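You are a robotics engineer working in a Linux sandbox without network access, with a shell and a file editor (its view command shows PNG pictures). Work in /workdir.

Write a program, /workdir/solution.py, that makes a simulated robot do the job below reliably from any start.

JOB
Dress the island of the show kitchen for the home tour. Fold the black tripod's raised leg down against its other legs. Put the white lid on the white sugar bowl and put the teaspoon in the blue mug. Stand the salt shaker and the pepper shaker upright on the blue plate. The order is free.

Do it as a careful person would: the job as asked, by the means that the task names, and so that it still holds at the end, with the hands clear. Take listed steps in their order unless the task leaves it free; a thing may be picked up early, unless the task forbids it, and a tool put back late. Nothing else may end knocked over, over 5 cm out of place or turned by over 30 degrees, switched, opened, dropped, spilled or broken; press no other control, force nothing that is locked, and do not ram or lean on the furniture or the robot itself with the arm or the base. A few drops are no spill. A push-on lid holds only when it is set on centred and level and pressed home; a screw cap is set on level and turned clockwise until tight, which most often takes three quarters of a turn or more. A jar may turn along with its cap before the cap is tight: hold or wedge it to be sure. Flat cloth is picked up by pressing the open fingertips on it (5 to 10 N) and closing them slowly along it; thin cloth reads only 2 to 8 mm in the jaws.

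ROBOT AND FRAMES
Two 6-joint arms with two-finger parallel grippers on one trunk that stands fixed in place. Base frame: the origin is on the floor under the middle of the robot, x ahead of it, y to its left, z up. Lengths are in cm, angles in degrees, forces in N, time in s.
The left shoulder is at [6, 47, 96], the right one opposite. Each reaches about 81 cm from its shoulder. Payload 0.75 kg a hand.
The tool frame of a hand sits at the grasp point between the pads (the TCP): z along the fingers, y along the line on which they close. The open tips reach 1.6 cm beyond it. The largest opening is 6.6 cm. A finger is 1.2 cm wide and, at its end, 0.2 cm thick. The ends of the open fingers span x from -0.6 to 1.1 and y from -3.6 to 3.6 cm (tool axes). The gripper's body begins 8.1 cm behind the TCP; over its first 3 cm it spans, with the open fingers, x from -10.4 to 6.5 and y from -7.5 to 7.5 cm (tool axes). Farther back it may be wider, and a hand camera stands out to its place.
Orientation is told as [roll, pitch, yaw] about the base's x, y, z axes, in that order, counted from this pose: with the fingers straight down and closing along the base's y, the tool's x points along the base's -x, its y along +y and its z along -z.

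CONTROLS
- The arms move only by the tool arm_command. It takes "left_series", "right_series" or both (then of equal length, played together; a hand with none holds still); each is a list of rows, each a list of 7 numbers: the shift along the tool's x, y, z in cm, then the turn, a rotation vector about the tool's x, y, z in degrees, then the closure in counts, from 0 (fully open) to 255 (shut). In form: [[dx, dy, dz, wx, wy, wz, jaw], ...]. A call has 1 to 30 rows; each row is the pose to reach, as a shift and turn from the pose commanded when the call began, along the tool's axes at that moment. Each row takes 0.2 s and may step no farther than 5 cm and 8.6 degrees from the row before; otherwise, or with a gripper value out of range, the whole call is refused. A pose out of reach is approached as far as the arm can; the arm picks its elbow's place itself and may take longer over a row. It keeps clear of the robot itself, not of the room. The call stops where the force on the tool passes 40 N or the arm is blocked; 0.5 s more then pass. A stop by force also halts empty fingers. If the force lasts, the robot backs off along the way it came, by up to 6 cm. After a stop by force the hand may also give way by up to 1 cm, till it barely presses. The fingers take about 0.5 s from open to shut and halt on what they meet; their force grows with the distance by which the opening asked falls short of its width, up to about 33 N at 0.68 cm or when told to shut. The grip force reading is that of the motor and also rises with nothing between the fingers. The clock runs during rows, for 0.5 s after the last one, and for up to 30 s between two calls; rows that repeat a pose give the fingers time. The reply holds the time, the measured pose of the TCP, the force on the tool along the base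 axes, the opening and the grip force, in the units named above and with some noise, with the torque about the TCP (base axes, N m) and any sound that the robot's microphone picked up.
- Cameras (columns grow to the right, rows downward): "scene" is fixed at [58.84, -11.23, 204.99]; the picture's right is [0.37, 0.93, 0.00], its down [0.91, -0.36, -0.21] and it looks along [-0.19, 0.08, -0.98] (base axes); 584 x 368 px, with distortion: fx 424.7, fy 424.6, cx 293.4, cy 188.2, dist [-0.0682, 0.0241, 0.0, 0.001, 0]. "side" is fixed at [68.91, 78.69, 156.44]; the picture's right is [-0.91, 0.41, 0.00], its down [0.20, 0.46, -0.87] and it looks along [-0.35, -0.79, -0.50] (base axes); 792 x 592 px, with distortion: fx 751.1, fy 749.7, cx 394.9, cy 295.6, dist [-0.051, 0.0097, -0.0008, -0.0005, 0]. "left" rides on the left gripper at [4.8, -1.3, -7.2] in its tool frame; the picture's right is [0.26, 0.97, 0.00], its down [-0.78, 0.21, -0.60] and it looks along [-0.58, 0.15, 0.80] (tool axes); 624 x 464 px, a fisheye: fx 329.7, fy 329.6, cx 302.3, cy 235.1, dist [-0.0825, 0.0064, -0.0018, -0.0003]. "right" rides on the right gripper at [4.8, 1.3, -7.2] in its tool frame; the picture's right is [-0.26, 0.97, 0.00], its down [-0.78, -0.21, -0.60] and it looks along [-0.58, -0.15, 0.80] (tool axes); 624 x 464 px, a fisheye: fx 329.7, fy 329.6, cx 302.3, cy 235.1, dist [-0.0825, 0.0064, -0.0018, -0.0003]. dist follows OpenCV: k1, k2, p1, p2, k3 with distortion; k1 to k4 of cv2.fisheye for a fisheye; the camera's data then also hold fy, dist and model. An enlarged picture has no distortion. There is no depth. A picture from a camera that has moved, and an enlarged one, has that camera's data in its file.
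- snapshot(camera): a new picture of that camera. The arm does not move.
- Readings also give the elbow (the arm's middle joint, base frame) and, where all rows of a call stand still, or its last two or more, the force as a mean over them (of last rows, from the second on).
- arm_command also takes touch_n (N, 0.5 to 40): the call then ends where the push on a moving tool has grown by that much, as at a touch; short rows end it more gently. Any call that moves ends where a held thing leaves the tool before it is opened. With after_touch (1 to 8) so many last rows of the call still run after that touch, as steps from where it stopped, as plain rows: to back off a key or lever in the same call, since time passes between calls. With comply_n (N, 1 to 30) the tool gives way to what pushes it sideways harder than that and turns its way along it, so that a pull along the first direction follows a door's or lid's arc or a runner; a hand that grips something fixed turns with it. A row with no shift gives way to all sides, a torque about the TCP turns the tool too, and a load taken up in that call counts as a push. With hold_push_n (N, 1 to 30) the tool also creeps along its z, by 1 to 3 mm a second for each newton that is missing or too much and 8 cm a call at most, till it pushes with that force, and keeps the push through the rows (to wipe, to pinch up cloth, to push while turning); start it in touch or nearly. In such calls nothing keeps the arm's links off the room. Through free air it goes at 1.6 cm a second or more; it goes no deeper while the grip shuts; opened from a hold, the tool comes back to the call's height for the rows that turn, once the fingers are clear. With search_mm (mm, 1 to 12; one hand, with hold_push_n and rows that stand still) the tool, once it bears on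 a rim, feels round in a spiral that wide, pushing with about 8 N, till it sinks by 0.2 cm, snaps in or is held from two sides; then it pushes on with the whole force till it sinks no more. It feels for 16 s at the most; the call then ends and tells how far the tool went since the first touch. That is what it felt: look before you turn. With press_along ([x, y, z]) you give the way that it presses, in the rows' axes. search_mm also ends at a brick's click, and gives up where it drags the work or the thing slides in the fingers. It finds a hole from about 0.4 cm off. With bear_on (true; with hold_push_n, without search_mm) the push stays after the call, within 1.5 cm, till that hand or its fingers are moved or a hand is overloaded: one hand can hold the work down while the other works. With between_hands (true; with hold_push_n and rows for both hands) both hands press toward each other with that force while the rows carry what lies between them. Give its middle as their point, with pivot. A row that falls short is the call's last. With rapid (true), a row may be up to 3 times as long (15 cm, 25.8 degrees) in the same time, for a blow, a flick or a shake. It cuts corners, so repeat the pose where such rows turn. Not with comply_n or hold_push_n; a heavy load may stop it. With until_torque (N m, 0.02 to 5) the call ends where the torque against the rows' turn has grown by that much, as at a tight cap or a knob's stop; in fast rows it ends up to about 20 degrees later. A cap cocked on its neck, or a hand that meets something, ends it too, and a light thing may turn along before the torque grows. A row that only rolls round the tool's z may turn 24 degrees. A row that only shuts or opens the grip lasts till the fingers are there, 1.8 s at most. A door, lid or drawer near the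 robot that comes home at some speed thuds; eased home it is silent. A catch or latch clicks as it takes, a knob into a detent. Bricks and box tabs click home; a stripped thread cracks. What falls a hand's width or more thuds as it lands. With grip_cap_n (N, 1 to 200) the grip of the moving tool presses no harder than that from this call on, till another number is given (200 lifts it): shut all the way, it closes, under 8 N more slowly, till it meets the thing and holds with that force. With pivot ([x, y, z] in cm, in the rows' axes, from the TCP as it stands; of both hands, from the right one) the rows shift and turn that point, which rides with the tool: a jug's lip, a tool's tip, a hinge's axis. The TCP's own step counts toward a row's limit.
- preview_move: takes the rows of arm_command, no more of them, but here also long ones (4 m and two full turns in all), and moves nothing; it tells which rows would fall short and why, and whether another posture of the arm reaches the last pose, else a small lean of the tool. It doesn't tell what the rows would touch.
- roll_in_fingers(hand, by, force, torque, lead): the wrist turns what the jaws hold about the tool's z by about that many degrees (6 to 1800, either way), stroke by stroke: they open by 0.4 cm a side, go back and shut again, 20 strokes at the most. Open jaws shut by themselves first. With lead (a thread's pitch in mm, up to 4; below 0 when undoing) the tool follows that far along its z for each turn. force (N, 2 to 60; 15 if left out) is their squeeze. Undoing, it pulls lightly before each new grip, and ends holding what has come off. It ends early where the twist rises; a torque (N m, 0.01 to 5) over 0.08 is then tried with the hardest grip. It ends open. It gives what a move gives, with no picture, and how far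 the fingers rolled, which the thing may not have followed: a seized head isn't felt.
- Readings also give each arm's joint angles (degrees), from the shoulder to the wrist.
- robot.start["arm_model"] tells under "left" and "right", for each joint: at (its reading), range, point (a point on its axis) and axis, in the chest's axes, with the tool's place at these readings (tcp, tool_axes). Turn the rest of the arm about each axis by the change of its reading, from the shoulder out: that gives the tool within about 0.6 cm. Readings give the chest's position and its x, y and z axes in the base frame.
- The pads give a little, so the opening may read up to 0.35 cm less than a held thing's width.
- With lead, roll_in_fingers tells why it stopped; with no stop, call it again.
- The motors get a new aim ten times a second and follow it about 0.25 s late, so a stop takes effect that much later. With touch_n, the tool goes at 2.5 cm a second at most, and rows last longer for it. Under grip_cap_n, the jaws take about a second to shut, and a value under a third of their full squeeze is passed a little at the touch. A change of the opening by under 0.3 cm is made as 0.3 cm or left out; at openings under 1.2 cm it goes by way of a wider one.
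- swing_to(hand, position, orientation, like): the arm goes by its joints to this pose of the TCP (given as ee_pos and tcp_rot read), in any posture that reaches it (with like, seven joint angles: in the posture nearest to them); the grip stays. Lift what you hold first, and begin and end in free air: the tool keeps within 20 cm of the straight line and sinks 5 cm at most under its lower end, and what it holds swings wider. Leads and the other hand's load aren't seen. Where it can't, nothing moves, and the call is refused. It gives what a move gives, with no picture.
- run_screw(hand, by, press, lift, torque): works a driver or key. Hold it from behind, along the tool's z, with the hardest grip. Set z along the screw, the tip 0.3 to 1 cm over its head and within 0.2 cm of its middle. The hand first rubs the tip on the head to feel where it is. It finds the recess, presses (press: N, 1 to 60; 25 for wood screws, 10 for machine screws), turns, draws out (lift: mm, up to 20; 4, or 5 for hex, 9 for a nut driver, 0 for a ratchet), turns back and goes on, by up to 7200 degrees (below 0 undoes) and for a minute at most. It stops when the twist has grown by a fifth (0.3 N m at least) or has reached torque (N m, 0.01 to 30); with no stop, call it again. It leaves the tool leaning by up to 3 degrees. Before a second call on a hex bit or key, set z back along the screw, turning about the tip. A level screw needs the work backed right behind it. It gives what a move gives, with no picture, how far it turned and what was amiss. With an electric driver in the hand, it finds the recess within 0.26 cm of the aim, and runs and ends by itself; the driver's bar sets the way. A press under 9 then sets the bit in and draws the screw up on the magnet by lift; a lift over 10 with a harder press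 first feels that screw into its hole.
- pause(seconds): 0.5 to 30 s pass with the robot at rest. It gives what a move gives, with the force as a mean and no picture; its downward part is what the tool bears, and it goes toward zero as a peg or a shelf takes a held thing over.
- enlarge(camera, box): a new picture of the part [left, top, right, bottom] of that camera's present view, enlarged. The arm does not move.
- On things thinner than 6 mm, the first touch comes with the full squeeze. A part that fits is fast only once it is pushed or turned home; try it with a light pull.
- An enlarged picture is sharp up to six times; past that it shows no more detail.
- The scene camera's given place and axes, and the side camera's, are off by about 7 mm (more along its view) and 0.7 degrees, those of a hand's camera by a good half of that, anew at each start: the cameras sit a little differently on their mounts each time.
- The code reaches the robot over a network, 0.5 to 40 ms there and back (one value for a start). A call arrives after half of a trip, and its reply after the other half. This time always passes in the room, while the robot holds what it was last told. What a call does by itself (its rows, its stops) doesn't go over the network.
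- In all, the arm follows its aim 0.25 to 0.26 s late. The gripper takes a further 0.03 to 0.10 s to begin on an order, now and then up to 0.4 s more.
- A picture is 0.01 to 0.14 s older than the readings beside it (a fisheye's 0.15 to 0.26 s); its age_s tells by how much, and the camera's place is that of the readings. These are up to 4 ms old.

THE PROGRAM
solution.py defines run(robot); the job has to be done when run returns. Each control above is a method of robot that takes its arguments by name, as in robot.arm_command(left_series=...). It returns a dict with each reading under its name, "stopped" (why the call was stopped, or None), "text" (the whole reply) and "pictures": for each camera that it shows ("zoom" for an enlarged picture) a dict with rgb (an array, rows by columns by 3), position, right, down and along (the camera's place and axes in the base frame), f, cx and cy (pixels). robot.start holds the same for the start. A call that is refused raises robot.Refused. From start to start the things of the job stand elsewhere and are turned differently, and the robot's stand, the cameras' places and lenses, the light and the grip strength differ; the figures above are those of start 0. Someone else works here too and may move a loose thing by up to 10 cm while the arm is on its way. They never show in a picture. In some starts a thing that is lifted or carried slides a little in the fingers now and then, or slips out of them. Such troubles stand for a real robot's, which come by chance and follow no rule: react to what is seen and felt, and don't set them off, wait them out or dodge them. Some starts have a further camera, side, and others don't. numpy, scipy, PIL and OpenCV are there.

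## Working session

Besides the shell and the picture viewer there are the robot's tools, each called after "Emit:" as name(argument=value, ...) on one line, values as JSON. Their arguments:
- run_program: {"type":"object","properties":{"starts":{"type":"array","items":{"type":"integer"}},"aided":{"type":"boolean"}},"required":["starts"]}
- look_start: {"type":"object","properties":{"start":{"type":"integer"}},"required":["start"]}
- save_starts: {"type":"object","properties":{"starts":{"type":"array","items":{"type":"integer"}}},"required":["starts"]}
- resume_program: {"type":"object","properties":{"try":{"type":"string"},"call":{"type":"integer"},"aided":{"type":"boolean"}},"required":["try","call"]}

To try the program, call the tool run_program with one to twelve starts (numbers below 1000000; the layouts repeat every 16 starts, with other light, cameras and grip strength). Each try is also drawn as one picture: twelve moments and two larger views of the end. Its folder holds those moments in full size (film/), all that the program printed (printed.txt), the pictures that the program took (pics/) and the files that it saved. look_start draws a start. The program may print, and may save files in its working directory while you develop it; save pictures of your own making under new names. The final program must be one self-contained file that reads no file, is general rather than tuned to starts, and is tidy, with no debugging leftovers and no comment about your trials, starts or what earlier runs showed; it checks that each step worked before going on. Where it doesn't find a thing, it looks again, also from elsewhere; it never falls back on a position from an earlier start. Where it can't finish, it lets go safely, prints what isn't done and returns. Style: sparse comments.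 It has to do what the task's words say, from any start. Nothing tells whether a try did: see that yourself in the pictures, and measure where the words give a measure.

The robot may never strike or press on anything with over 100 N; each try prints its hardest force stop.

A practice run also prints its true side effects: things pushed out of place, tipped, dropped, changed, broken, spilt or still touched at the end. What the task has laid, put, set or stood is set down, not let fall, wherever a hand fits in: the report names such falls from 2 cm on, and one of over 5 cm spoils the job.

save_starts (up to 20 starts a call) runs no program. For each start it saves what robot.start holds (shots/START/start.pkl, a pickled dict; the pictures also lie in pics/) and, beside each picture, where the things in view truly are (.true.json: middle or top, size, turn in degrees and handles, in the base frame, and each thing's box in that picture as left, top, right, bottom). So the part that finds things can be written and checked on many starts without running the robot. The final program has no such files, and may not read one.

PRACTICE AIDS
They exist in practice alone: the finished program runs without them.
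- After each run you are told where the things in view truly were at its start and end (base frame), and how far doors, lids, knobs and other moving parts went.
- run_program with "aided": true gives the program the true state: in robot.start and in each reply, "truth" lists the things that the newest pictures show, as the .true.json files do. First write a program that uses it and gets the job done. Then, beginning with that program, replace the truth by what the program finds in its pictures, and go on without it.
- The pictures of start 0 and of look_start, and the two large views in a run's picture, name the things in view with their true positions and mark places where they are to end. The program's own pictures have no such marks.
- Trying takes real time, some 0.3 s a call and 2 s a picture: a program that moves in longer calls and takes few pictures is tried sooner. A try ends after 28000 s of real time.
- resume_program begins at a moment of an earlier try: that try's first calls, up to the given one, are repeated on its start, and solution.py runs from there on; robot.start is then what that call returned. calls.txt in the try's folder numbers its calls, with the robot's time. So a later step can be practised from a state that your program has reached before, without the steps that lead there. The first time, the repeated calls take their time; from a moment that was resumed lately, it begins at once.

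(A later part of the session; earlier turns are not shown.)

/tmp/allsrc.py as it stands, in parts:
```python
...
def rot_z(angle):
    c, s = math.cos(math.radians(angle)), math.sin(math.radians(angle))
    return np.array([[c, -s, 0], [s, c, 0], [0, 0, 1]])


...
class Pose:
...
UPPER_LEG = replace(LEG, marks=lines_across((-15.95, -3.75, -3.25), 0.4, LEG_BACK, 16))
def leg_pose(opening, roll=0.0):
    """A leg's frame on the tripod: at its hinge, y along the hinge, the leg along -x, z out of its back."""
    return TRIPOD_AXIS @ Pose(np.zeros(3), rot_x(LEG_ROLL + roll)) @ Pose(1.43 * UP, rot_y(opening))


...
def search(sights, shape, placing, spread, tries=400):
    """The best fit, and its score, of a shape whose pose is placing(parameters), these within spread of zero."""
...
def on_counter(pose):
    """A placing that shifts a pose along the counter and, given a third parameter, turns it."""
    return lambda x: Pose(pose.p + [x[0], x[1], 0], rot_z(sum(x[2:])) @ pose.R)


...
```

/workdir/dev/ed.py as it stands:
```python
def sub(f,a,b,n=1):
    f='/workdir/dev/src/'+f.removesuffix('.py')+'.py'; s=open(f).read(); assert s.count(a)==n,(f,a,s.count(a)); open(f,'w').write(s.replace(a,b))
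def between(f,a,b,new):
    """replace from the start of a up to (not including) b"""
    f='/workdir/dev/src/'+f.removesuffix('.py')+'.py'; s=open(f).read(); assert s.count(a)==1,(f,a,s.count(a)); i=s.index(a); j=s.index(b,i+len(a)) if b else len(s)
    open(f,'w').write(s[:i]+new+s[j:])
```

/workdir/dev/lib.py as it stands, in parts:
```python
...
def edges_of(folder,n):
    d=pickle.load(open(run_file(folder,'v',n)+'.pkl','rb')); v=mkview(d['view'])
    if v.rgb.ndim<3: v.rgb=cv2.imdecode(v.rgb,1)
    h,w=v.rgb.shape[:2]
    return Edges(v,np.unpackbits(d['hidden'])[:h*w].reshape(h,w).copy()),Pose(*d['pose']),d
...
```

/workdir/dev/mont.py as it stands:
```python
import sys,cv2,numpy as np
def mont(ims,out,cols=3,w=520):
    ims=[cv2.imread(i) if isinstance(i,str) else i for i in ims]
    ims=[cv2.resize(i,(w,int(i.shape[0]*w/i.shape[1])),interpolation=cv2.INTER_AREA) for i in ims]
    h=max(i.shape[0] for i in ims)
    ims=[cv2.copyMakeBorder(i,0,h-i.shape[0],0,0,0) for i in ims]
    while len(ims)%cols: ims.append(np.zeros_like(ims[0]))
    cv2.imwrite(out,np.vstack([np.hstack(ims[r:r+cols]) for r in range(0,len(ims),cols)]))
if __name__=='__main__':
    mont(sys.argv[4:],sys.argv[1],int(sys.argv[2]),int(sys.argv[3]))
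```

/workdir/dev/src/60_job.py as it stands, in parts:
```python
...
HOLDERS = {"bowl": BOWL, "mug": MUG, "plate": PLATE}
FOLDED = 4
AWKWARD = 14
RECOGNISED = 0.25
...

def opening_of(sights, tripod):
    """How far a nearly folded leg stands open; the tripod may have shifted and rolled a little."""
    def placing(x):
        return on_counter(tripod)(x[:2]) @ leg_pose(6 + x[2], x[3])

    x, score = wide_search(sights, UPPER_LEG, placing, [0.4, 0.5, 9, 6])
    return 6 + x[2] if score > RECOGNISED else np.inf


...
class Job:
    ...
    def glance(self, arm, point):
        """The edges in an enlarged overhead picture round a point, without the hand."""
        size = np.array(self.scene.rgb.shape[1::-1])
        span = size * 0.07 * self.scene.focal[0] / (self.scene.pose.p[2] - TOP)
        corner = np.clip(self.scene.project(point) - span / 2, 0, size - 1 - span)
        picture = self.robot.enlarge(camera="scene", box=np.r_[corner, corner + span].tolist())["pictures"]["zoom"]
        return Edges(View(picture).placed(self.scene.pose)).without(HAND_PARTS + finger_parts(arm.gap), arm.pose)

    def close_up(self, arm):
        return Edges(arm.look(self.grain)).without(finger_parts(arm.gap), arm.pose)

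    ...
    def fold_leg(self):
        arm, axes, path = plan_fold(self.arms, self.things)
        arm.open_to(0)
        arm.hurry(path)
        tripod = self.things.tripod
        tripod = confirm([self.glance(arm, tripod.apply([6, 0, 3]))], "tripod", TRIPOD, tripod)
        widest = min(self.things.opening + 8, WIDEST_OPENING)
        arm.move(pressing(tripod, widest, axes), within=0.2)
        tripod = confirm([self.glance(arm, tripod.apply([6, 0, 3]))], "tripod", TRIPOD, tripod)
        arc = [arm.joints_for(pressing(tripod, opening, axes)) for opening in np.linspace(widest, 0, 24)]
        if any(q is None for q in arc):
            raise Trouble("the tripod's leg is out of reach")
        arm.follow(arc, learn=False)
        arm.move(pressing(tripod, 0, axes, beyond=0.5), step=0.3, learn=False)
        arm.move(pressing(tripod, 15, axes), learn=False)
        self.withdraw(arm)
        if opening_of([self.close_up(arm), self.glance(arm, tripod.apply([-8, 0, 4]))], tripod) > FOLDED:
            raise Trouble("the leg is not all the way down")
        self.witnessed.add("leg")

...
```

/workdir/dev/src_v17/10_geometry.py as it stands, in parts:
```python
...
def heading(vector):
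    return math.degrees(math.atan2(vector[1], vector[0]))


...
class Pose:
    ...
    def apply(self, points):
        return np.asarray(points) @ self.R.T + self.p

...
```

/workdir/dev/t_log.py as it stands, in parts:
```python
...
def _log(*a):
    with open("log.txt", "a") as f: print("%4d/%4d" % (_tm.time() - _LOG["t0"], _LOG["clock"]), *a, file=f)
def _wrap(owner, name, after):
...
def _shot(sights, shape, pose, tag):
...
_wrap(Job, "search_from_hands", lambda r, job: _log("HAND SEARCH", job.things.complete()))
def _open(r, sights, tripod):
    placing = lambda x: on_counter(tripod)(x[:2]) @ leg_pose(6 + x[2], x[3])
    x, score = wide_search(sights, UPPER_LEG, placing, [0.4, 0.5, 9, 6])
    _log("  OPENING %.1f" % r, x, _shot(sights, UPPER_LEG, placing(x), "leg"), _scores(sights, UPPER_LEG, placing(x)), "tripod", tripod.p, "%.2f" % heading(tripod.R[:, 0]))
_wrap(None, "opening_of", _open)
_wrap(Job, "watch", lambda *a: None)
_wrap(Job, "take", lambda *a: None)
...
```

```bash
cd /workdir/dev; python -c "
from lib import *
ims=[cv2.imread(f'/workdir/runs/019_start12/v{n:03d}.jpg') for n in (4,5,9,10)]
ims=[cv2.resize(i,(700,520)) for i in ims]
cv2.imwrite('/tmp/a.png',np.vstack([np.hstack(ims[:2]),np.hstack(ims[2:])]))"; cat src/15_shapes.py
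```

```text
# ---------------------------------------------------------------- shapes and their outlines

def lathe(*profile, axes=np.eye(3)):
    """Convex slices of a round body, from (radius, height) pairs."""
    turn = np.radians(np.arange(0, 360, 7.5))
    rings = [np.c_[r * np.cos(turn), r * np.sin(turn), np.full(len(turn), z)] @ axes.T for r, z in profile]
    return [np.r_[a, b] for a, b in zip(rings, rings[1:])]


def bar(*stations):
    """Convex pieces of a bar along x, from (x, z, half width, half thickness) at each station."""
    section = np.array([(y * a, z * b) for a, b in ((1, 0.6), (0.8, 1)) for y in (-1, 1) for z in (-1, 1)])
    rings = [np.c_[np.full(8, x), section * (width, depth) + (0, z)] for x, z, width, depth in stations]
    return [np.r_[a, b] for a, b in zip(rings, rings[1:])]


def strokes(radius, height, slant):
    """Short strokes round a circle, at a slant to its radius."""
    return np.array([[rot_z(a) @ [radius, 0, height], rot_z(a + slant)[:, 0]] for a in range(0, 360, 10)])


def lines_across(places, half_width, height, count=8):
    """Strokes along y at these places along x."""
    return np.array([[(x, y, height), (0, 1, 0)] for x in places for y in np.linspace(-half_width, half_width, count)])


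@dataclass
class Shape:
    """Layers of convex parts, front to back, and the tone of each layer.

    Marks and sheen are strokes (point, direction) within the outline, of which only marks are
    sharp edges. Unseen parts only stand in the way.
    """
    layers: list
    tones: tuple = ()
    round: bool = True
    marks: np.ndarray = ()
    sheen: np.ndarray = ()
    unseen: list = field(default_factory=list)

    @property
    def parts(self):
        return [part for layer in self.layers for part in layer]

    @property
    def points(self):
        return np.concatenate(self.parts + self.unseen)


LID_SEAT, KNOB_HEIGHT = 5.8, 3.1
LID = Shape([lathe((3.85, 0.7), (3.92, 0.85), (3.82, 1.02), (2.4, 1.52), (0.68, 1.88), (0.52, 2.1), (0.52, 2.55),
                   (0.93, 2.9), (0.97, 3.15), (0.87, 3.5), (0.7, 3.6))], ("white",),
            unseen=lathe((3.28, 0), (3.32, 0.7)))
BOWL = Shape([lathe((3.5, 6.45), (3.5, 6.46)),
              lathe((2.8, 0), (2.85, 0.5), (3.6, 1.1), (4.2, 2.0), (4.45, 3.0), (4.38, 3.9), (4.08, 4.9),
                    (3.82, 5.7), (3.92, 5.95), (3.92, 6.4), (3.8, 6.5))], ("shade", "white"))
COVERED_BOWL = Shape([[part + LID_SEAT * UP for part in LID.layers[0]], BOWL.layers[1]], ("white",))

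MUG_FLOOR, MUG_RIM, MUG_MOUTH = 0.7, 9.5, 3.5
MUG_HANDLE = bar((3.9, 7.8, 0.6, 0.5), (5.8, 7.9, 0.6, 0.5), (7.3, 6.3, 0.6, 1.3))
MUG = Shape([lathe((MUG_MOUTH, 9.45), (MUG_MOUTH, 9.46)),
             lathe((3.4, 0), (3.8, 0.5), *[(3.88, z) for z in np.linspace(2, MUG_RIM, 5)])], ("grey", "blue"),
            unseen=MUG_HANDLE)
FILLED_MUG = replace(MUG, unseen=MUG_HANDLE + lathe((6.5, MUG_RIM), (6.5, 14)))

PLATE_FLOOR, PLATE_FLAT = 0.6, 5.85
PLATE = Shape([lathe((5.8, 0), (9.95, 1.8), (9.95, 2.0))], ("blue",))

SHAKER_RADIUS, CAP_HEIGHT = 2.1, 8.1
SHAKER = Shape([lathe((1.67, 6.84), (1.67, 7.84), (1.5, 8.1), (0.9, 8.66), (0.3, 8.82)),
                lathe((1.68, 3.35), (1.63, 5.2)), lathe((1.79, 0.45), (1.68, 3.35))],
               unseen=lathe((SHAKER_RADIUS, 0), (2.0, 3), (1.85, 5.8)))
# From above, a cap mirrors the room in radial sectors round a plain middle.
CAP = Shape([lathe((1.52, CAP_HEIGHT), (1.52, CAP_HEIGHT + 0.01))], ("chrome",),
            sheen=np.r_[strokes(0.8, 8.55, 90), strokes(1.15, 8.35, 0), strokes(1.3, 8.2, 0)])

SPOON_HANDLE = [(x, z, width, 0.08) for x, z, width in (
    (-6.9, 0.22, 0.27), (-6.6, 0.17, 0.44), (-5.6, 0.1, 0.45), (-4, 0.32, 0.41), (-2, 0.7, 0.32), (0, 1.08, 0.24),
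    (1.7, 1.3, 0.2), (2.8, 1.12, 0.26))]
SPOON_BOWL = np.concatenate(lathe((1, 0.97), (0.85, 0.5), (0.45, 0.1), (0.1, 0))) * (2.2, 1.43, 1) + (4.85, 0, 0)
SPOON = Shape([bar(*SPOON_HANDLE) + [SPOON_BOWL]], ("steel",), round=False)

# The tripod's frame lies on the counter under its hub, x toward the head.
TRIPOD_AXIS = Pose(2.9 * UP, rot_y(-2.7))
LEG_LENGTH, LEG_BACK, LEG_ROLL = 18.2, 0.36, 9.8
LEG = Shape([bar(*[(-x, 0, 1.0, LEG_BACK) for x in np.linspace(0.5, LEG_LENGTH, 12)])], round=False)
UPPER_LEG = replace(LEG, marks=lines_across((-15.95, -3.75, -3.25), 0.4, LEG_BACK, 16))


def leg_pose(opening, roll=0.0):
    """A leg's frame on the tripod: at its hinge, y along the hinge, the leg along -x, z out of its back."""
    return TRIPOD_AXIS @ Pose(np.zeros(3), rot_x(LEG_ROLL + roll)) @ Pose(1.43 * UP, rot_y(opening))


TRIPOD_BODY = lathe((1.5, -0.2), (1.85, 0.3), (1.85, 3.0), (1.35, 3.6), *[(1.35, x) for x in np.linspace(6, 18.6, 6)],
                    (1.15, 18.9), (1.15, 20.6), (0.6, 21.3), (0.6, 22), axes=rot_y(90))
TRIPOD_HEAD = bar((22, 0, 1.5, 1.3), (25, 0, 1.5, 1.3)) + bar((25.3, 0.8, 2.2, 4.9), (28.3, 0.8, 2.2, 4.9))
TRIPOD_PANELS = lines_across((3.95, 6.65, 8.8, 16.8), 0.7, 1.4, 16)
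TRIPOD = Shape([[TRIPOD_AXIS.apply(part) for part in TRIPOD_BODY + TRIPOD_HEAD]
                + [leg_pose(*leg).apply(part) for leg in ((7.7, -120), (2.2, 120)) for part in LEG.parts]],
               ("dark",), round=False, marks=np.stack([TRIPOD_AXIS.apply(TRIPOD_PANELS[:, 0]), TRIPOD_PANELS[:, 1]], 1),
               unseen=[part + (23.4, 3, 0) for part in lathe((1.6, 3), (1.6, 5.5))])


def draw_parts(view, parts, pose, mask):
    """Fill the parts into the mask; returns the corners of each one's outline, as points and pixels."""
    pixels = view.project(pose.apply(np.concatenate(parts))).astype(np.float32)
    hulls = []
    for part, flat in zip(parts, np.split(pixels, np.cumsum([len(part) for part in parts]))):
        corners = cv2.convexHull(flat, returnPoints=False)[:, 0]
        cv2.fillConvexPoly(mask, np.round(8 * flat[corners]).astype(np.int32), 1, shift=3)
        hulls.append((part[corners], flat[corners]))
    return hulls


def disc(radius):
    return cv2.getStructuringElement(cv2.MORPH_ELLIPSE, (2 * radius + 1, 2 * radius + 1))


def pick(image, pixels):
    """The image's values at the nearest pixels."""
    columns, rows = np.moveaxis(np.round(pixels).astype(int), -1, 0)
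    return image[np.clip(rows, 0, image.shape[0] - 1), np.clip(columns, 0, image.shape[1] - 1)]


class Edges:
    """A view's edges, against which shapes are fitted; hidden masks what stands in front."""

    def __init__(self, view, hidden=None):
        self.view = view
        self.hidden = np.zeros(view.rgb.shape[:2], np.uint8) if hidden is None else hidden
        light = blur(np.log(view.rgb + np.float32(25)), 0.8)
        across, down = (cv2.Sobel(light, cv2.CV_32F, k, 1 - k, scale=1 / 8) for k in (1, 0))
        self.slopes = np.dstack([across, down])
        slope = across + 1j * down
        self.directions = np.square(slope).sum(-1) / (np.square(np.abs(slope)).sum(-1) + 0.03 ** 2)

    def without(self, parts, pose, margin=5):
        """The same edges with these parts in front of them."""
        other, mask = copy.copy(self), np.zeros_like(self.hidden)
        draw_parts(self.view, parts, pose, mask)
        other.hidden = self.hidden | cv2.dilate(mask, disc(margin))
        return other

    def outline(self, shape, pose):
        """Points on the shape's outline, in its own frame, with their normals in the picture."""
        mask, found = np.zeros_like(self.hidden), [np.zeros((0, 5))]
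        for layer in shape.layers:
            for points, pixels in draw_parts(self.view, layer, pose, mask):
                spans = np.roll(pixels, -1, 0) - pixels
                ends = np.cumsum(norm(spans))
                marks = np.arange(0.5, ends[-1], 2.0)
                side = np.searchsorted(ends, marks)
                share = (1 - (ends[side] - marks) / norm(spans[side]))[:, None]
                normals = unit(spans[side][:, ::-1] * [1, -1])
                free = pick(mask, pixels[side] + share * spans[side] + 2 * normals) == 0
                found.append(np.c_[points[side] + share * (np.roll(points, -1, 0) - points)[side], normals][free])
        points, directions = np.reshape([*shape.marks, *shape.sheen], (-1, 2, 3)).swapaxes(0, 1)
        spans = self.view.project(pose.apply(points + 0.01 * directions)) - self.view.project(pose.apply(points))
        found = np.concatenate(found + [np.c_[points, unit(spans[:, ::-1] * [1, -1])]])
        return found[:, :3], found[:, 3:]

    def visible(self, pixels):
        return self.view.shows(pixels, 4) & (pick(self.hidden, pixels) == 0)

    def shown(self, shape, pose):
        """How many points of the outline are in sight."""
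        return self.visible(self.view.project(pose.apply(self.outline(shape, pose)[0]))).sum()

    def agreement(self, shape, poses, smear=0):
        """How well the edges run along the shape at each of some nearby poses: near 1 if they do, near 0 by chance."""
        points, normals = (part[::1 + smear] for part in self.outline(shape, poses[0]))
        directions = ndimage.gaussian_filter(self.directions, smear) if smear else self.directions
        pixels = self.view.project([pose.apply(points) for pose in poses])
        along, seen = (pick(directions, pixels) * np.square(normals @ [1, -1j])).real, self.visible(pixels)
        return (along * seen).sum(-1) / np.maximum(seen.sum(-1), 80 / (1 + smear))

    def nearest_edges(self, shape, pose, reach):
        """Points of the outline, their normals, and the edges found within reach of them."""
        points, normals = self.outline(replace(shape, sheen=()), pose)
        pixels = self.view.project(pose.apply(points))
        offsets = np.arange(-1.5 * reach, 1.5 * reach + 0.1, 0.5)
        probes = (pixels[:, None] + offsets[:, None] * normals[:, None]).astype(np.float32)
        slopes = cv2.remap(self.slopes, probes[..., 0], probes[..., 1], cv2.INTER_LINEAR)
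        strength = norm(np.einsum("nskc,nk->nsc", slopes.reshape(len(pixels), -1, 2, 3), normals))
        peaks = (strength[:, 1:-1] >= strength[:, :-2]) & (strength[:, 1:-1] > strength[:, 2:])
        merit = np.sqrt(strength[:, 1:-1]) * peaks * np.exp(-0.5 * np.square(offsets[1:-1] / reach))
        rows, best = np.arange(len(pixels)), merit.argmax(1) + 1
        exact = offsets[best] + 0.5 * peak_offset(*(strength[rows, best + k] for k in (-1, 0, 1)))
        edges = pixels + np.clip(exact, -2 * reach, 2 * reach)[:, None] * normals
        clear = (merit.max(1) > 0.1) & self.visible(pixels)
        return points[clear], normals[clear], edges[clear]


def fit_score(sights, shape, pose):
    return float(np.mean([edges.agreement(shape, [pose])[0] for edges in sights]))


def refine(sights, shape, placing, start, spread):
    """The parameters near start that put the outline of placing(parameters) on the pictures' edges."""
    x = np.array(start, float)
    for reach in (3, 2, 1.5):
        found = [(edges.view, *edges.nearest_edges(shape, placing(x), reach)) for edges in sights]

        def misses(trial):
            pose = placing(trial)
            return np.concatenate([((view.project(pose.apply(points)) - edges) * normals).sum(1, keepdims=True)
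                                   for view, points, normals, edges in found])

        x = robust_fit(misses, x, (reach / 2,), prior=np.asarray(spread) / 4, anchor=np.zeros(len(x)))
    return x


def ranked_trials(sights, shape, placing, centre, spread, tries, smear=0):
    samples = 2 * qmc.Halton(len(spread), scramble=False).random(tries) - 1
    trials = np.r_[[centre], centre + samples * spread]
    poses = [placing(x) for x in trials]
    return trials[np.argsort(-sum(edges.agreement(shape, poses, smear) for edges in sights))]


def search(sights, shape, placing, spread, tries=400):
    """The best fit, and its score, of a shape whose pose is placing(parameters), these within spread of zero."""
    starts = [np.zeros(len(spread))]
    for size in (1.0, 0.35):
        starts += list(ranked_trials(sights, shape, placing, starts[-1], size * np.array(spread), tries)[1::-1])
    fits = [refine(sights, shape, placing, x, spread) for x in starts] + starts[-1:]
    return max(((x, fit_score(sights, shape, placing(x))) for x in fits), key=lambda fit: fit[1])


def wide_search(sights, shape, placing, spread, peaks=4):
    """Like search, for a spread of many pixels: the best peaks in smeared edges are searched closely."""
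    spread, fits = np.array(spread, float), []
    trials = ranked_trials(sights, shape, placing, np.zeros(len(spread)), spread, 2500, smear=4)
    for _ in range(peaks):
        centre = trials[0]
        x, score = search(sights, shape, lambda x: placing(centre + x), 0.2 * spread, tries=200)
        fits.append((centre + x, score))
        trials = trials[np.abs((trials - centre) / spread).max(1) > 0.25]
    return max(fits, key=lambda fit: fit[1])


def on_counter(pose):
    """A placing that shifts a pose along the counter and, given a third parameter, turns it."""
    return lambda x: Pose(pose.p + [x[0], x[1], 0], rot_z(sum(x[2:])) @ pose.R)
```

View /tmp/a.png

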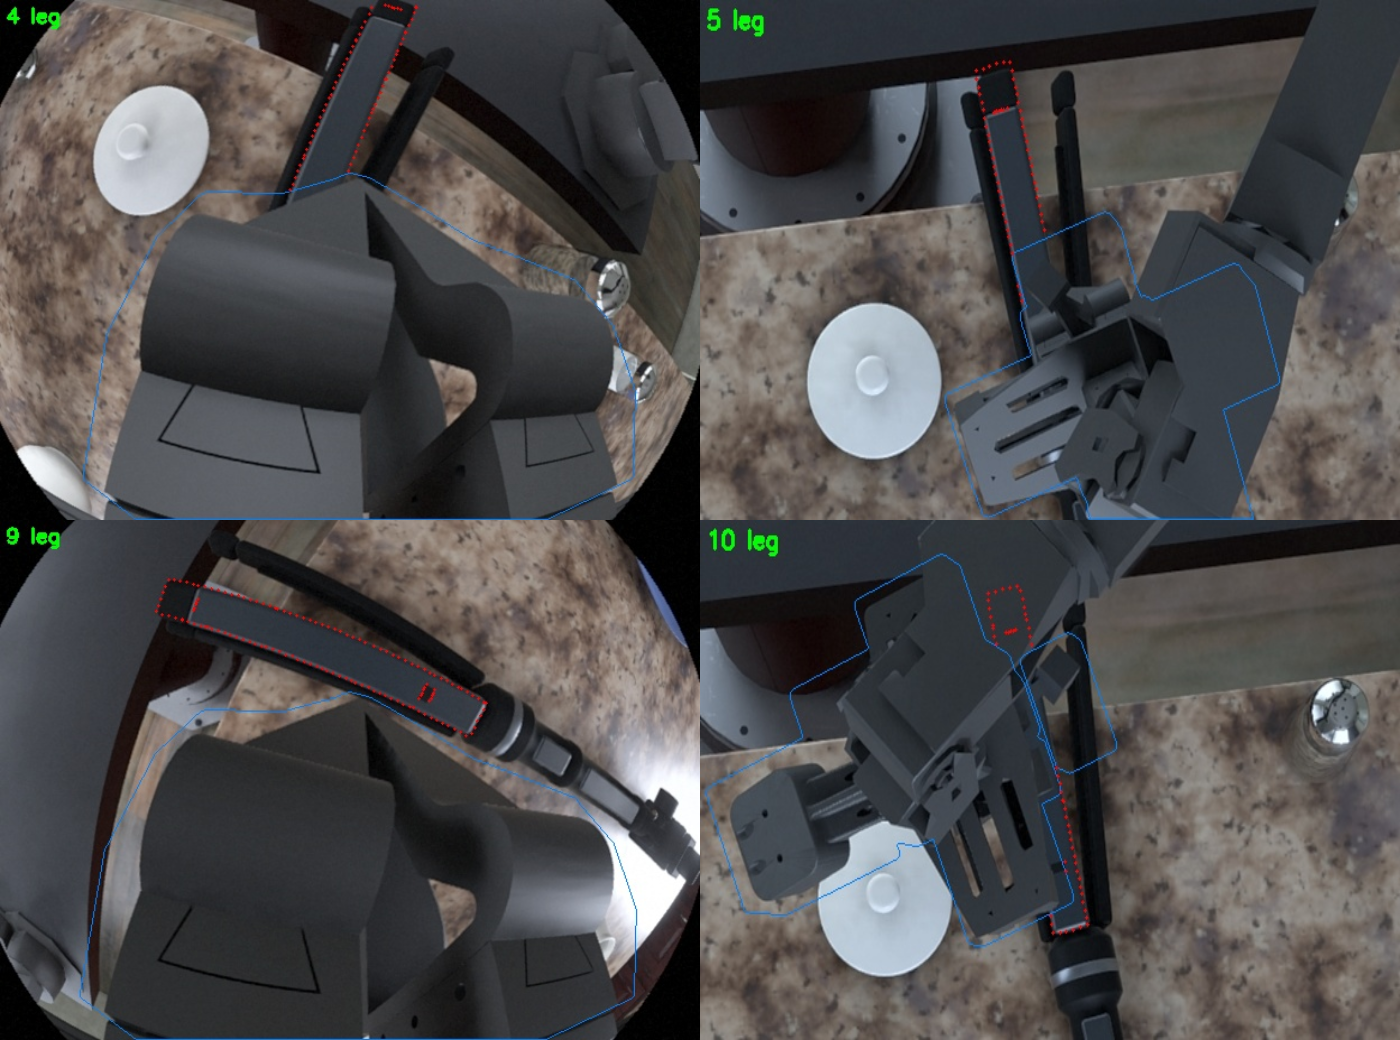

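```bash
cd /workdir/dev; cat > t_open.py <<'E'
from lib import *
import re,time
for f in sorted(glob.glob('/workdir/runs/019_*/log.txt')):
    for l in open(f):
        m=re.search(r'OPENING (\S+) \[(.*?)\] #(\d+),(\d+) .* tripod \[(.*?)\] (\S+)',l)
        if not m: continue
        folder=f.split('/')[-2]
        S=[edges_of(folder,int(m[k]))[0] for k in (3,4)]
        tripod=Pose(np.array(m[5].split(),float),rot_z(float(m[6])))
        out=[]
        t=time.time()
        for o in (0,3,6,9,12,16):
            pl=lambda x: on_counter(tripod)(x[:2]) @ leg_pose(o,x[2])
            x,s=search(S,UPPER_LEG,pl,[0.5,0.6,8],tries=600)
            out.append('%d:%.2f'%(o,s))
        print(folder,m[1],out,round(time.time()-t,1))
E
python t_open.py
```

```text
019_start0 0.2 ['0:0.69', '3:0.53', '6:0.47', '9:0.47', '12:0.47', '16:0.37'] 2.8
019_start12 6.7 ['0:0.77', '3:0.81', '6:0.79', '9:0.74', '12:0.78', '16:0.73'] 2.6
019_start12 -2.6 ['0:0.58', '3:0.54', '6:0.50', '9:0.50', '12:0.47', '16:0.47'] 3.2
019_start2 -0.8 ['0:0.74', '3:0.70', '6:0.58', '9:0.51', '12:0.48', '16:0.39'] 3.4
019_start3 -0.3 ['0:0.78', '3:0.75', '6:0.70', '9:0.65', '12:0.56', '16:0.51'] 3.0
019_start7 0.9 ['0:0.73', '3:0.68', '6:0.64', '9:0.62', '12:0.61', '16:0.53'] 3.1
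```

```bash
cd /workdir/dev; python - <<'E'
from ed import *
between('60_job','def opening_of(sights, tripod):','@dataclass\nclass Load','''def lies_folded(sights, tripod):
    """Whether the leg is seen folded, and no opening fits clearly better; the tripod may have shifted and rolled."""
    def score(opening):
        def placing(x):
            return on_counter(tripod)(x[:2]) @ leg_pose(opening, x[2])

        return search(sights, UPPER_LEG, placing, [0.5, 0.6, 8], tries=600)[1]

    return score(0) > max(RECOGNISED, *(score(opening) - 0.05 for opening in (5, 9, 14, 20)))


''')
sub('60_job','if opening_of([self.close_up(arm), self.glance(arm, tripod.apply([-8, 0, 4]))], tripod) > FOLDED:','if not lies_folded([self.close_up(arm), self.glance(arm, tripod.apply([-8, 0, 4]))], tripod):')
sub('60_job','FOLDED = 4\n','')
s=open('t_log.py').read()
a=s.index('def _open(r, sights, tripod):'); b=s.index('_wrap(Job, "watch"')
s=s[:a]+'''def _open(r, sights, tripod):
    fits = [(o, search(sights, UPPER_LEG, lambda x: on_counter(tripod)(x[:2]) @ leg_pose(o, x[2]), [0.5, 0.6, 8], tries=600)) for o in (0, 5, 9)]
    x = fits[0][1][0]; pose = on_counter(tripod)(x[:2]) @ leg_pose(0, x[2])
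    _log("  FOLDED", r, x, _shot(sights, UPPER_LEG, pose, "leg"), [round(f[1][1], 2) for f in fits], "tripod", tripod.p, "%.2f" % heading(tripod.R[:, 0]))
_wrap(None, "lies_folded", _open)
'''+s[b:]
open('t_log.py','w').write(s)
E
grep -n "def lies_folded" -B3 -A16 src/60_job.py; cat src/10_geometry.py
```

```text
49-    return placing(wide_search(sights, cargo.shape, placing, [1, 1, 0.7, 18, 18])[0])
50-
51-
52:def lies_folded(sights, tripod):
53-    """Whether the leg is seen folded, and no opening fits clearly better; the tripod may have shifted and rolled."""
54-    def score(opening):
55-        def placing(x):
56-            return on_counter(tripod)(x[:2]) @ leg_pose(opening, x[2])
57-
58-        return search(sights, UPPER_LEG, placing, [0.5, 0.6, 8], tries=600)[1]
59-
60-    return score(0) > max(RECOGNISED, *(score(opening) - 0.05 for opening in (5, 9, 14, 20)))
61-
62-
63-@dataclass
64-class Load:
65-    """What a hand holds, where it was taken from, and its pose in the tool's frame."""
66-    arm: Arm
67-    cargo: Cargo
68-    source: Pose
"""Dress the island: fold the tripod's leg, lid on the bowl, spoon in the mug, shakers on the plate.

The overhead camera maps the counter and finds the things. Each hand camera is located on that
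map by the counter's grain, which calibrates the arm. Lengths are in cm, angles in degrees.
"""
import collections
import contextlib
import copy
import functools
import itertools
import math
from dataclasses import dataclass, field, replace

import cv2
import numpy as np
from scipy import fft, ndimage
from scipy.optimize import least_squares
from scipy.spatial.distance import cdist
from scipy.spatial.transform import Rotation
from scipy.stats import qmc

TOP = 91.5
UP = np.array([0.0, 0.0, 1.0])
FINGERS_DOWN = np.diag([-1.0, 1.0, -1.0])


class Trouble(Exception):
    """A step did not go as planned; the caller looks again and starts it anew."""


class Moved(Trouble):
    """A thing is not where it was last seen."""


# A picture that cannot be evaluated ends a step in the same way.
MISHAPS = (Trouble, ValueError, IndexError, cv2.error)


@contextlib.contextmanager
def reported():
    try:
        yield
    except MISHAPS as mishap:
        print(f"Going on although {mishap}")


# ---------------------------------------------------------------- geometry

def rot_x(angle):
    c, s = math.cos(math.radians(angle)), math.sin(math.radians(angle))
    return np.array([[1, 0, 0], [0, c, -s], [0, s, c]])


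def rot_y(angle):
    c, s = math.cos(math.radians(angle)), math.sin(math.radians(angle))
    return np.array([[c, 0, s], [0, 1, 0], [-s, 0, c]])


def rot_z(angle):
    c, s = math.cos(math.radians(angle)), math.sin(math.radians(angle))
    return np.array([[c, -s, 0], [s, c, 0], [0, 0, 1]])


def from_rotvec(vector):
    return cv2.Rodrigues(np.radians(np.asarray(vector, float)))[0]


def to_rotvec(matrix):
    return Rotation.from_matrix(matrix).as_rotvec(degrees=True)


def norm(vector):
    return np.linalg.norm(vector, axis=-1)


def unit(vector):
    return vector / (norm(vector)[..., None] + 1e-12)


def heading(vector):
    return math.degrees(math.atan2(vector[1], vector[0]))


def angle_between(a, b):
    return math.degrees(math.acos(np.clip(unit(a) @ unit(b), -1, 1)))


@dataclass
class Pose:
    p: np.ndarray
    R: np.ndarray = field(default_factory=lambda: np.eye(3))

    def __matmul__(self, other):
        return Pose(self.p + self.R @ other.p, self.R @ other.R)

    def inverse(self):
        return Pose(-self.R.T @ self.p, self.R.T)

    def apply(self, points):
        return np.asarray(points) @ self.R.T + self.p

    def shifted(self, by):
        return Pose(self.p + by, self.R)

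    def nudged(self, by):
        """Shifted by by[:3] and turned about its own origin by the rotation vector by[3:]."""
        return Pose(self.p + by[:3], from_rotvec(by[3:]) @ self.R)

    def towards(self, other, share):
        return self.nudged(share * np.r_[other.p - self.p, to_rotvec(other.R @ self.R.T)])


def hand_axes(azimuth, tilt, roll=0.0):
    """Tool axes with the fingers leaning by tilt from straight down toward azimuth."""
    return rot_z(azimuth) @ rot_y(-tilt) @ FINGERS_DOWN @ rot_z(roll)


def meet_plane(origin, rays, height):
    return origin + rays * ((height - origin[2]) / np.minimum(rays[..., 2:], -0.02))


def robust_fit(residual, start, scales, prior=None, rounds=3, anchor=None):
    """Gauss-Newton with Cauchy weights on the rows of residual(x); prior holds x near the anchor."""
    x = np.array(start, float)
    anchor = x.copy() if anchor is None else anchor
    stiffness = np.diag(1 / np.square(np.full(len(x), 100.0) if prior is None else prior))
    for scale in np.repeat(scales, rounds):
        r = residual(x)
        jacobian = np.stack([(residual(x + step) - r) / 1e-3 for step in 1e-3 * np.eye(len(x))], -1)
        weight = 1 / np.sqrt(scale ** 2 + np.square(r).sum(1))
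        a = (jacobian * weight[:, None, None]).reshape(-1, len(x))
        b = (r * weight[:, None]).ravel()
        x = x - np.linalg.solve(a.T @ a + stiffness, a.T @ b + stiffness @ (x - anchor))
    return x


# ---------------------------------------------------------------- pictures

class View:
    """A picture with its lens and pose."""

    def __init__(self, picture):
        u, _, v = np.linalg.svd(np.array([picture[k] for k in ("right", "down", "along")], float).T)
        self.pose = Pose(np.array(picture["position"], float), u @ v)
        self.focal = np.array([picture["f"], picture.get("fy", picture["f"])], float)
        self.centre = np.array([picture["cx"], picture["cy"]], float)
        self.fisheye = picture.get("model") == "fisheye"
        self.dist = np.array(picture.get("dist", np.zeros(5)), float)
        self.rgb = picture["rgb"]

    def placed(self, pose):
        other = copy.copy(self)
        other.pose = pose
        return other

    def ideal(self, focal, centre):
        """The same camera with a lens that does not distort."""
        other = copy.copy(self)
        other.focal, other.centre, other.dist, other.fisheye = np.full(2, focal), centre, np.zeros(5), False
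        return other

    def project(self, points):
        x, y, z = np.moveaxis((np.asarray(points) - self.pose.p) @ self.pose.R, -1, 0)
        k = self.dist
        if self.fisheye:
            r = np.hypot(x, y) + 1e-9
            t = np.minimum(np.arctan2(r, z), 1.7)
            gain = t * np.polyval([k[3], k[2], k[1], k[0], 1], t * t) / r
            u, v = x * gain, y * gain
        else:
            x, y = x / np.maximum(z, 0.1), y / np.maximum(z, 0.1)
            r2 = np.minimum(x * x + y * y, 2.0)
            gain = np.polyval([k[4], k[1], k[0], 1], r2)
            u = x * gain + 2 * k[2] * x * y + k[3] * (r2 + 2 * x * x)
            v = y * gain + 2 * k[3] * x * y + k[2] * (r2 + 2 * y * y)
        return np.stack([u, v], -1) * self.focal + self.centre

    def shows(self, pixels, margin=2):
        height, width = self.rgb.shape[:2]
        inside = ((pixels >= margin) & (pixels < [width - 1 - margin, height - 1 - margin])).all(-1)
        if self.fisheye:
            inside &= norm(pixels - [width / 2, height / 2]) < 0.48 * width - margin
        return inside

    def sample(self, points):
        """The colours at a grid of points in the room, and where they are in the picture."""
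        pixels = self.project(points).astype(np.float32)
        colours = cv2.remap(self.rgb, pixels[..., 0], pixels[..., 1], cv2.INTER_LINEAR)
        return colours, self.shows(pixels) & colours.any(-1)


class Grid:
    """A level raster over the counter: rows run along x, columns along y."""

    def __init__(self, step, low=(16.0, -76.0), high=(96.0, 80.0)):
        self.step, self.low = step, np.array(low, float)
        self.shape = tuple(np.round((np.array(high) - low) / step).astype(int))

    def points(self, height):
        return self.at(np.moveaxis(np.indices(self.shape), 0, -1), height)

    def at(self, cells, height):
        flat = self.low + np.asarray(cells) * self.step
        return np.concatenate([flat, np.full(flat.shape[:-1] + (1,), height)], -1)

    def cells(self, points):
        return np.round((np.asarray(points)[..., :2] - self.low) / self.step).astype(int)


def blur(image, sigma):
    return cv2.GaussianBlur(image.astype(np.float32), (0, 0), sigma)


def overhead_mosaic(robot):
    """One sharp picture of the counter, joined from enlargements of the overhead camera."""
    whole = View(robot.snapshot(camera="scene")["pictures"]["scene"])
    height, width = whole.rgb.shape[:2]
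    focal = (whole.pose.p[2] - TOP) / 0.095
    zoom = focal / whole.focal[0]
    mosaic = whole.ideal(focal, 1.08 * zoom * whole.centre)
    size = (int(1.08 * zoom * width), int(1.08 * zoom * height))
    rays = (np.moveaxis(np.indices(size[::-1])[::-1], 0, -1) - mosaic.centre) / focal
    rays = np.dstack([rays, np.ones(size[::-1])]) @ whole.pose.R.T
    coarse, seen = whole.sample(whole.pose.p + 100 * rays)
    total, weights = 1e-3 * coarse * seen[..., None], np.full(size[::-1], 1e-3)

    counter = whole.project(Grid(4.0, (26, -62), (88, 66)).points(TOP)).reshape(-1, 2)
    span = np.array([width, height]) / zoom
    starts = [np.linspace(0, full - part, math.ceil(zoom * 1.06)) for full, part in zip((width, height), span)]
    for corner in map(np.array, itertools.product(*starts)):
        if ((counter > corner) & (counter < corner + span)).all(1).sum() < 3:
            continue
        box = [float(v) for v in (*corner, *(corner + span))]
        tile = View(robot.enlarge(camera="scene", box=box)["pictures"]["zoom"])
        scale = focal / tile.focal[0]
        warp = np.c_[scale * np.eye(2), mosaic.centre - scale * tile.centre]
        feather = ndimage.distance_transform_cdt(np.pad(np.ones(tile.rgb.shape[:2], bool)[2:-2, 2:-2], 2))
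        weight = cv2.warpAffine(np.minimum(feather, 12).astype(np.float32), warp, size)
        colours = cv2.warpAffine(tile.rgb, warp, size, flags=cv2.INTER_CUBIC)
        both = (weight > 1) & seen & (colours.max(-1) < 240) & (coarse.max(-1) < 240)
        if both.sum() > 500:
            gain = coarse[both].mean(0) / colours[both].mean(0)
            total += colours * gain * weight[..., None]
            weights += weight
    mosaic.rgb = np.clip(total / weights[..., None] + 0.5, 0, 255).astype(np.uint8)
    return mosaic


class GrainMap:
    """The counter's grain as seen from above; a hand camera is located by matching it."""

    def __init__(self, mosaic):
        self.levels = {step: self.grain(mosaic, Grid(step))[0] for step in (0.2, 0.1)}

    @staticmethod
    def grain(view, grid):
        colours, seen = view.sample(grid.points(TOP))
        light = np.log(colours.mean(-1) + 12) * seen
        fine, broad = (blur(light, s) / (blur(seen, s) + 1e-6) for s in (1.2, 8))
        return (fine - broad) * seen, seen

    def matches(self, view, step, search, half=14):
        """Rays of the camera (its own axes) and the points of the counter that they show."""
        reference, whole = self.levels[step], Grid(step)
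        radius = min(40.0, 3.6 * (view.pose.p[2] - TOP))
        border = half + search
        low = np.maximum(whole.cells(view.pose.p - radius), search)
        high = np.minimum(whole.cells(view.pose.p + radius), np.array(whole.shape) - search)
        if (high - low < 4 * half).any():
            return np.zeros((0, 3)), np.zeros((0, 3))
        image, seen = self.grain(view, Grid(step, whole.low + low * step, whole.low + high * step))
        complete = ndimage.minimum_filter(seen, 2 * half + 1, mode="constant")
        stride = int(np.clip(radius / step / 18, 7, 20))
        sources, targets = [], []
        for i, j in np.argwhere(complete[::stride, ::stride]) * stride:
            cell = low + (i, j)
            patch = image[i - half:i + half + 1, j - half:j + half + 1]
            if norm(whole.at(cell, TOP)[:2] - view.pose.p[:2]) > radius or patch.std() < 0.015:
                continue
            area = reference[cell[0] - border:cell[0] + border + 1, cell[1] - border:cell[1] + border + 1]
            score = cv2.matchTemplate(area, patch, cv2.TM_CCOEFF_NORMED)
            _, best, _, (b, a) = cv2.minMaxLoc(score)
            if best > 0.55 and 0 < min(a, b) and max(a, b) < 2 * search:
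                peak = [peak_offset(*score[a - 1:a + 2, b]) + a, peak_offset(*score[a, b - 1:b + 2]) + b]
                sources.append(cell)
                targets.append(cell + peak - search)
        sources, targets = (whole.at(np.reshape(c, (-1, 2)), TOP) for c in (sources, targets))
        return unit((sources - view.pose.p) @ view.pose.R), targets

    def locate(self, view, rough):
        """The matches that agree on one pose of the camera, or None."""
        stages = [(0.2, 32, (3, 1.5, 0.7, 0.3)), (0.2, 8, (0.7, 0.3))] if rough else []
        for step, search, scales in stages + [(0.1, 8, (0.4, 0.15)), (0.1, 3, (0.1, 0.06))]:
            rays, points = self.matches(view, step, search)
            if len(rays) < 15:
                return None

            def misses(change):
                pose = view.pose.nudged(change)
                return (meet_plane(pose.p, rays @ pose.R.T, TOP) - points)[:, :2]

            change = robust_fit(misses, np.zeros(6), scales, prior=[2, 2, 2, 5, 5, 5])
            agree = norm(misses(change)) < 0.12
            view = view.placed(view.pose.nudged(change))
        if agree.sum() < (70 if rough else 25) or agree.mean() < 0.65:
            return None
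        keep = np.flatnonzero(agree)
        keep = keep[np.linspace(0, len(keep) - 1, min(len(keep), 60)).astype(int)]
        return rays[keep], points[keep]


def peak_offset(before, peak, after):
    return 0.5 * (before - after) / np.minimum(before - 2 * peak + after, -1e-9)
```

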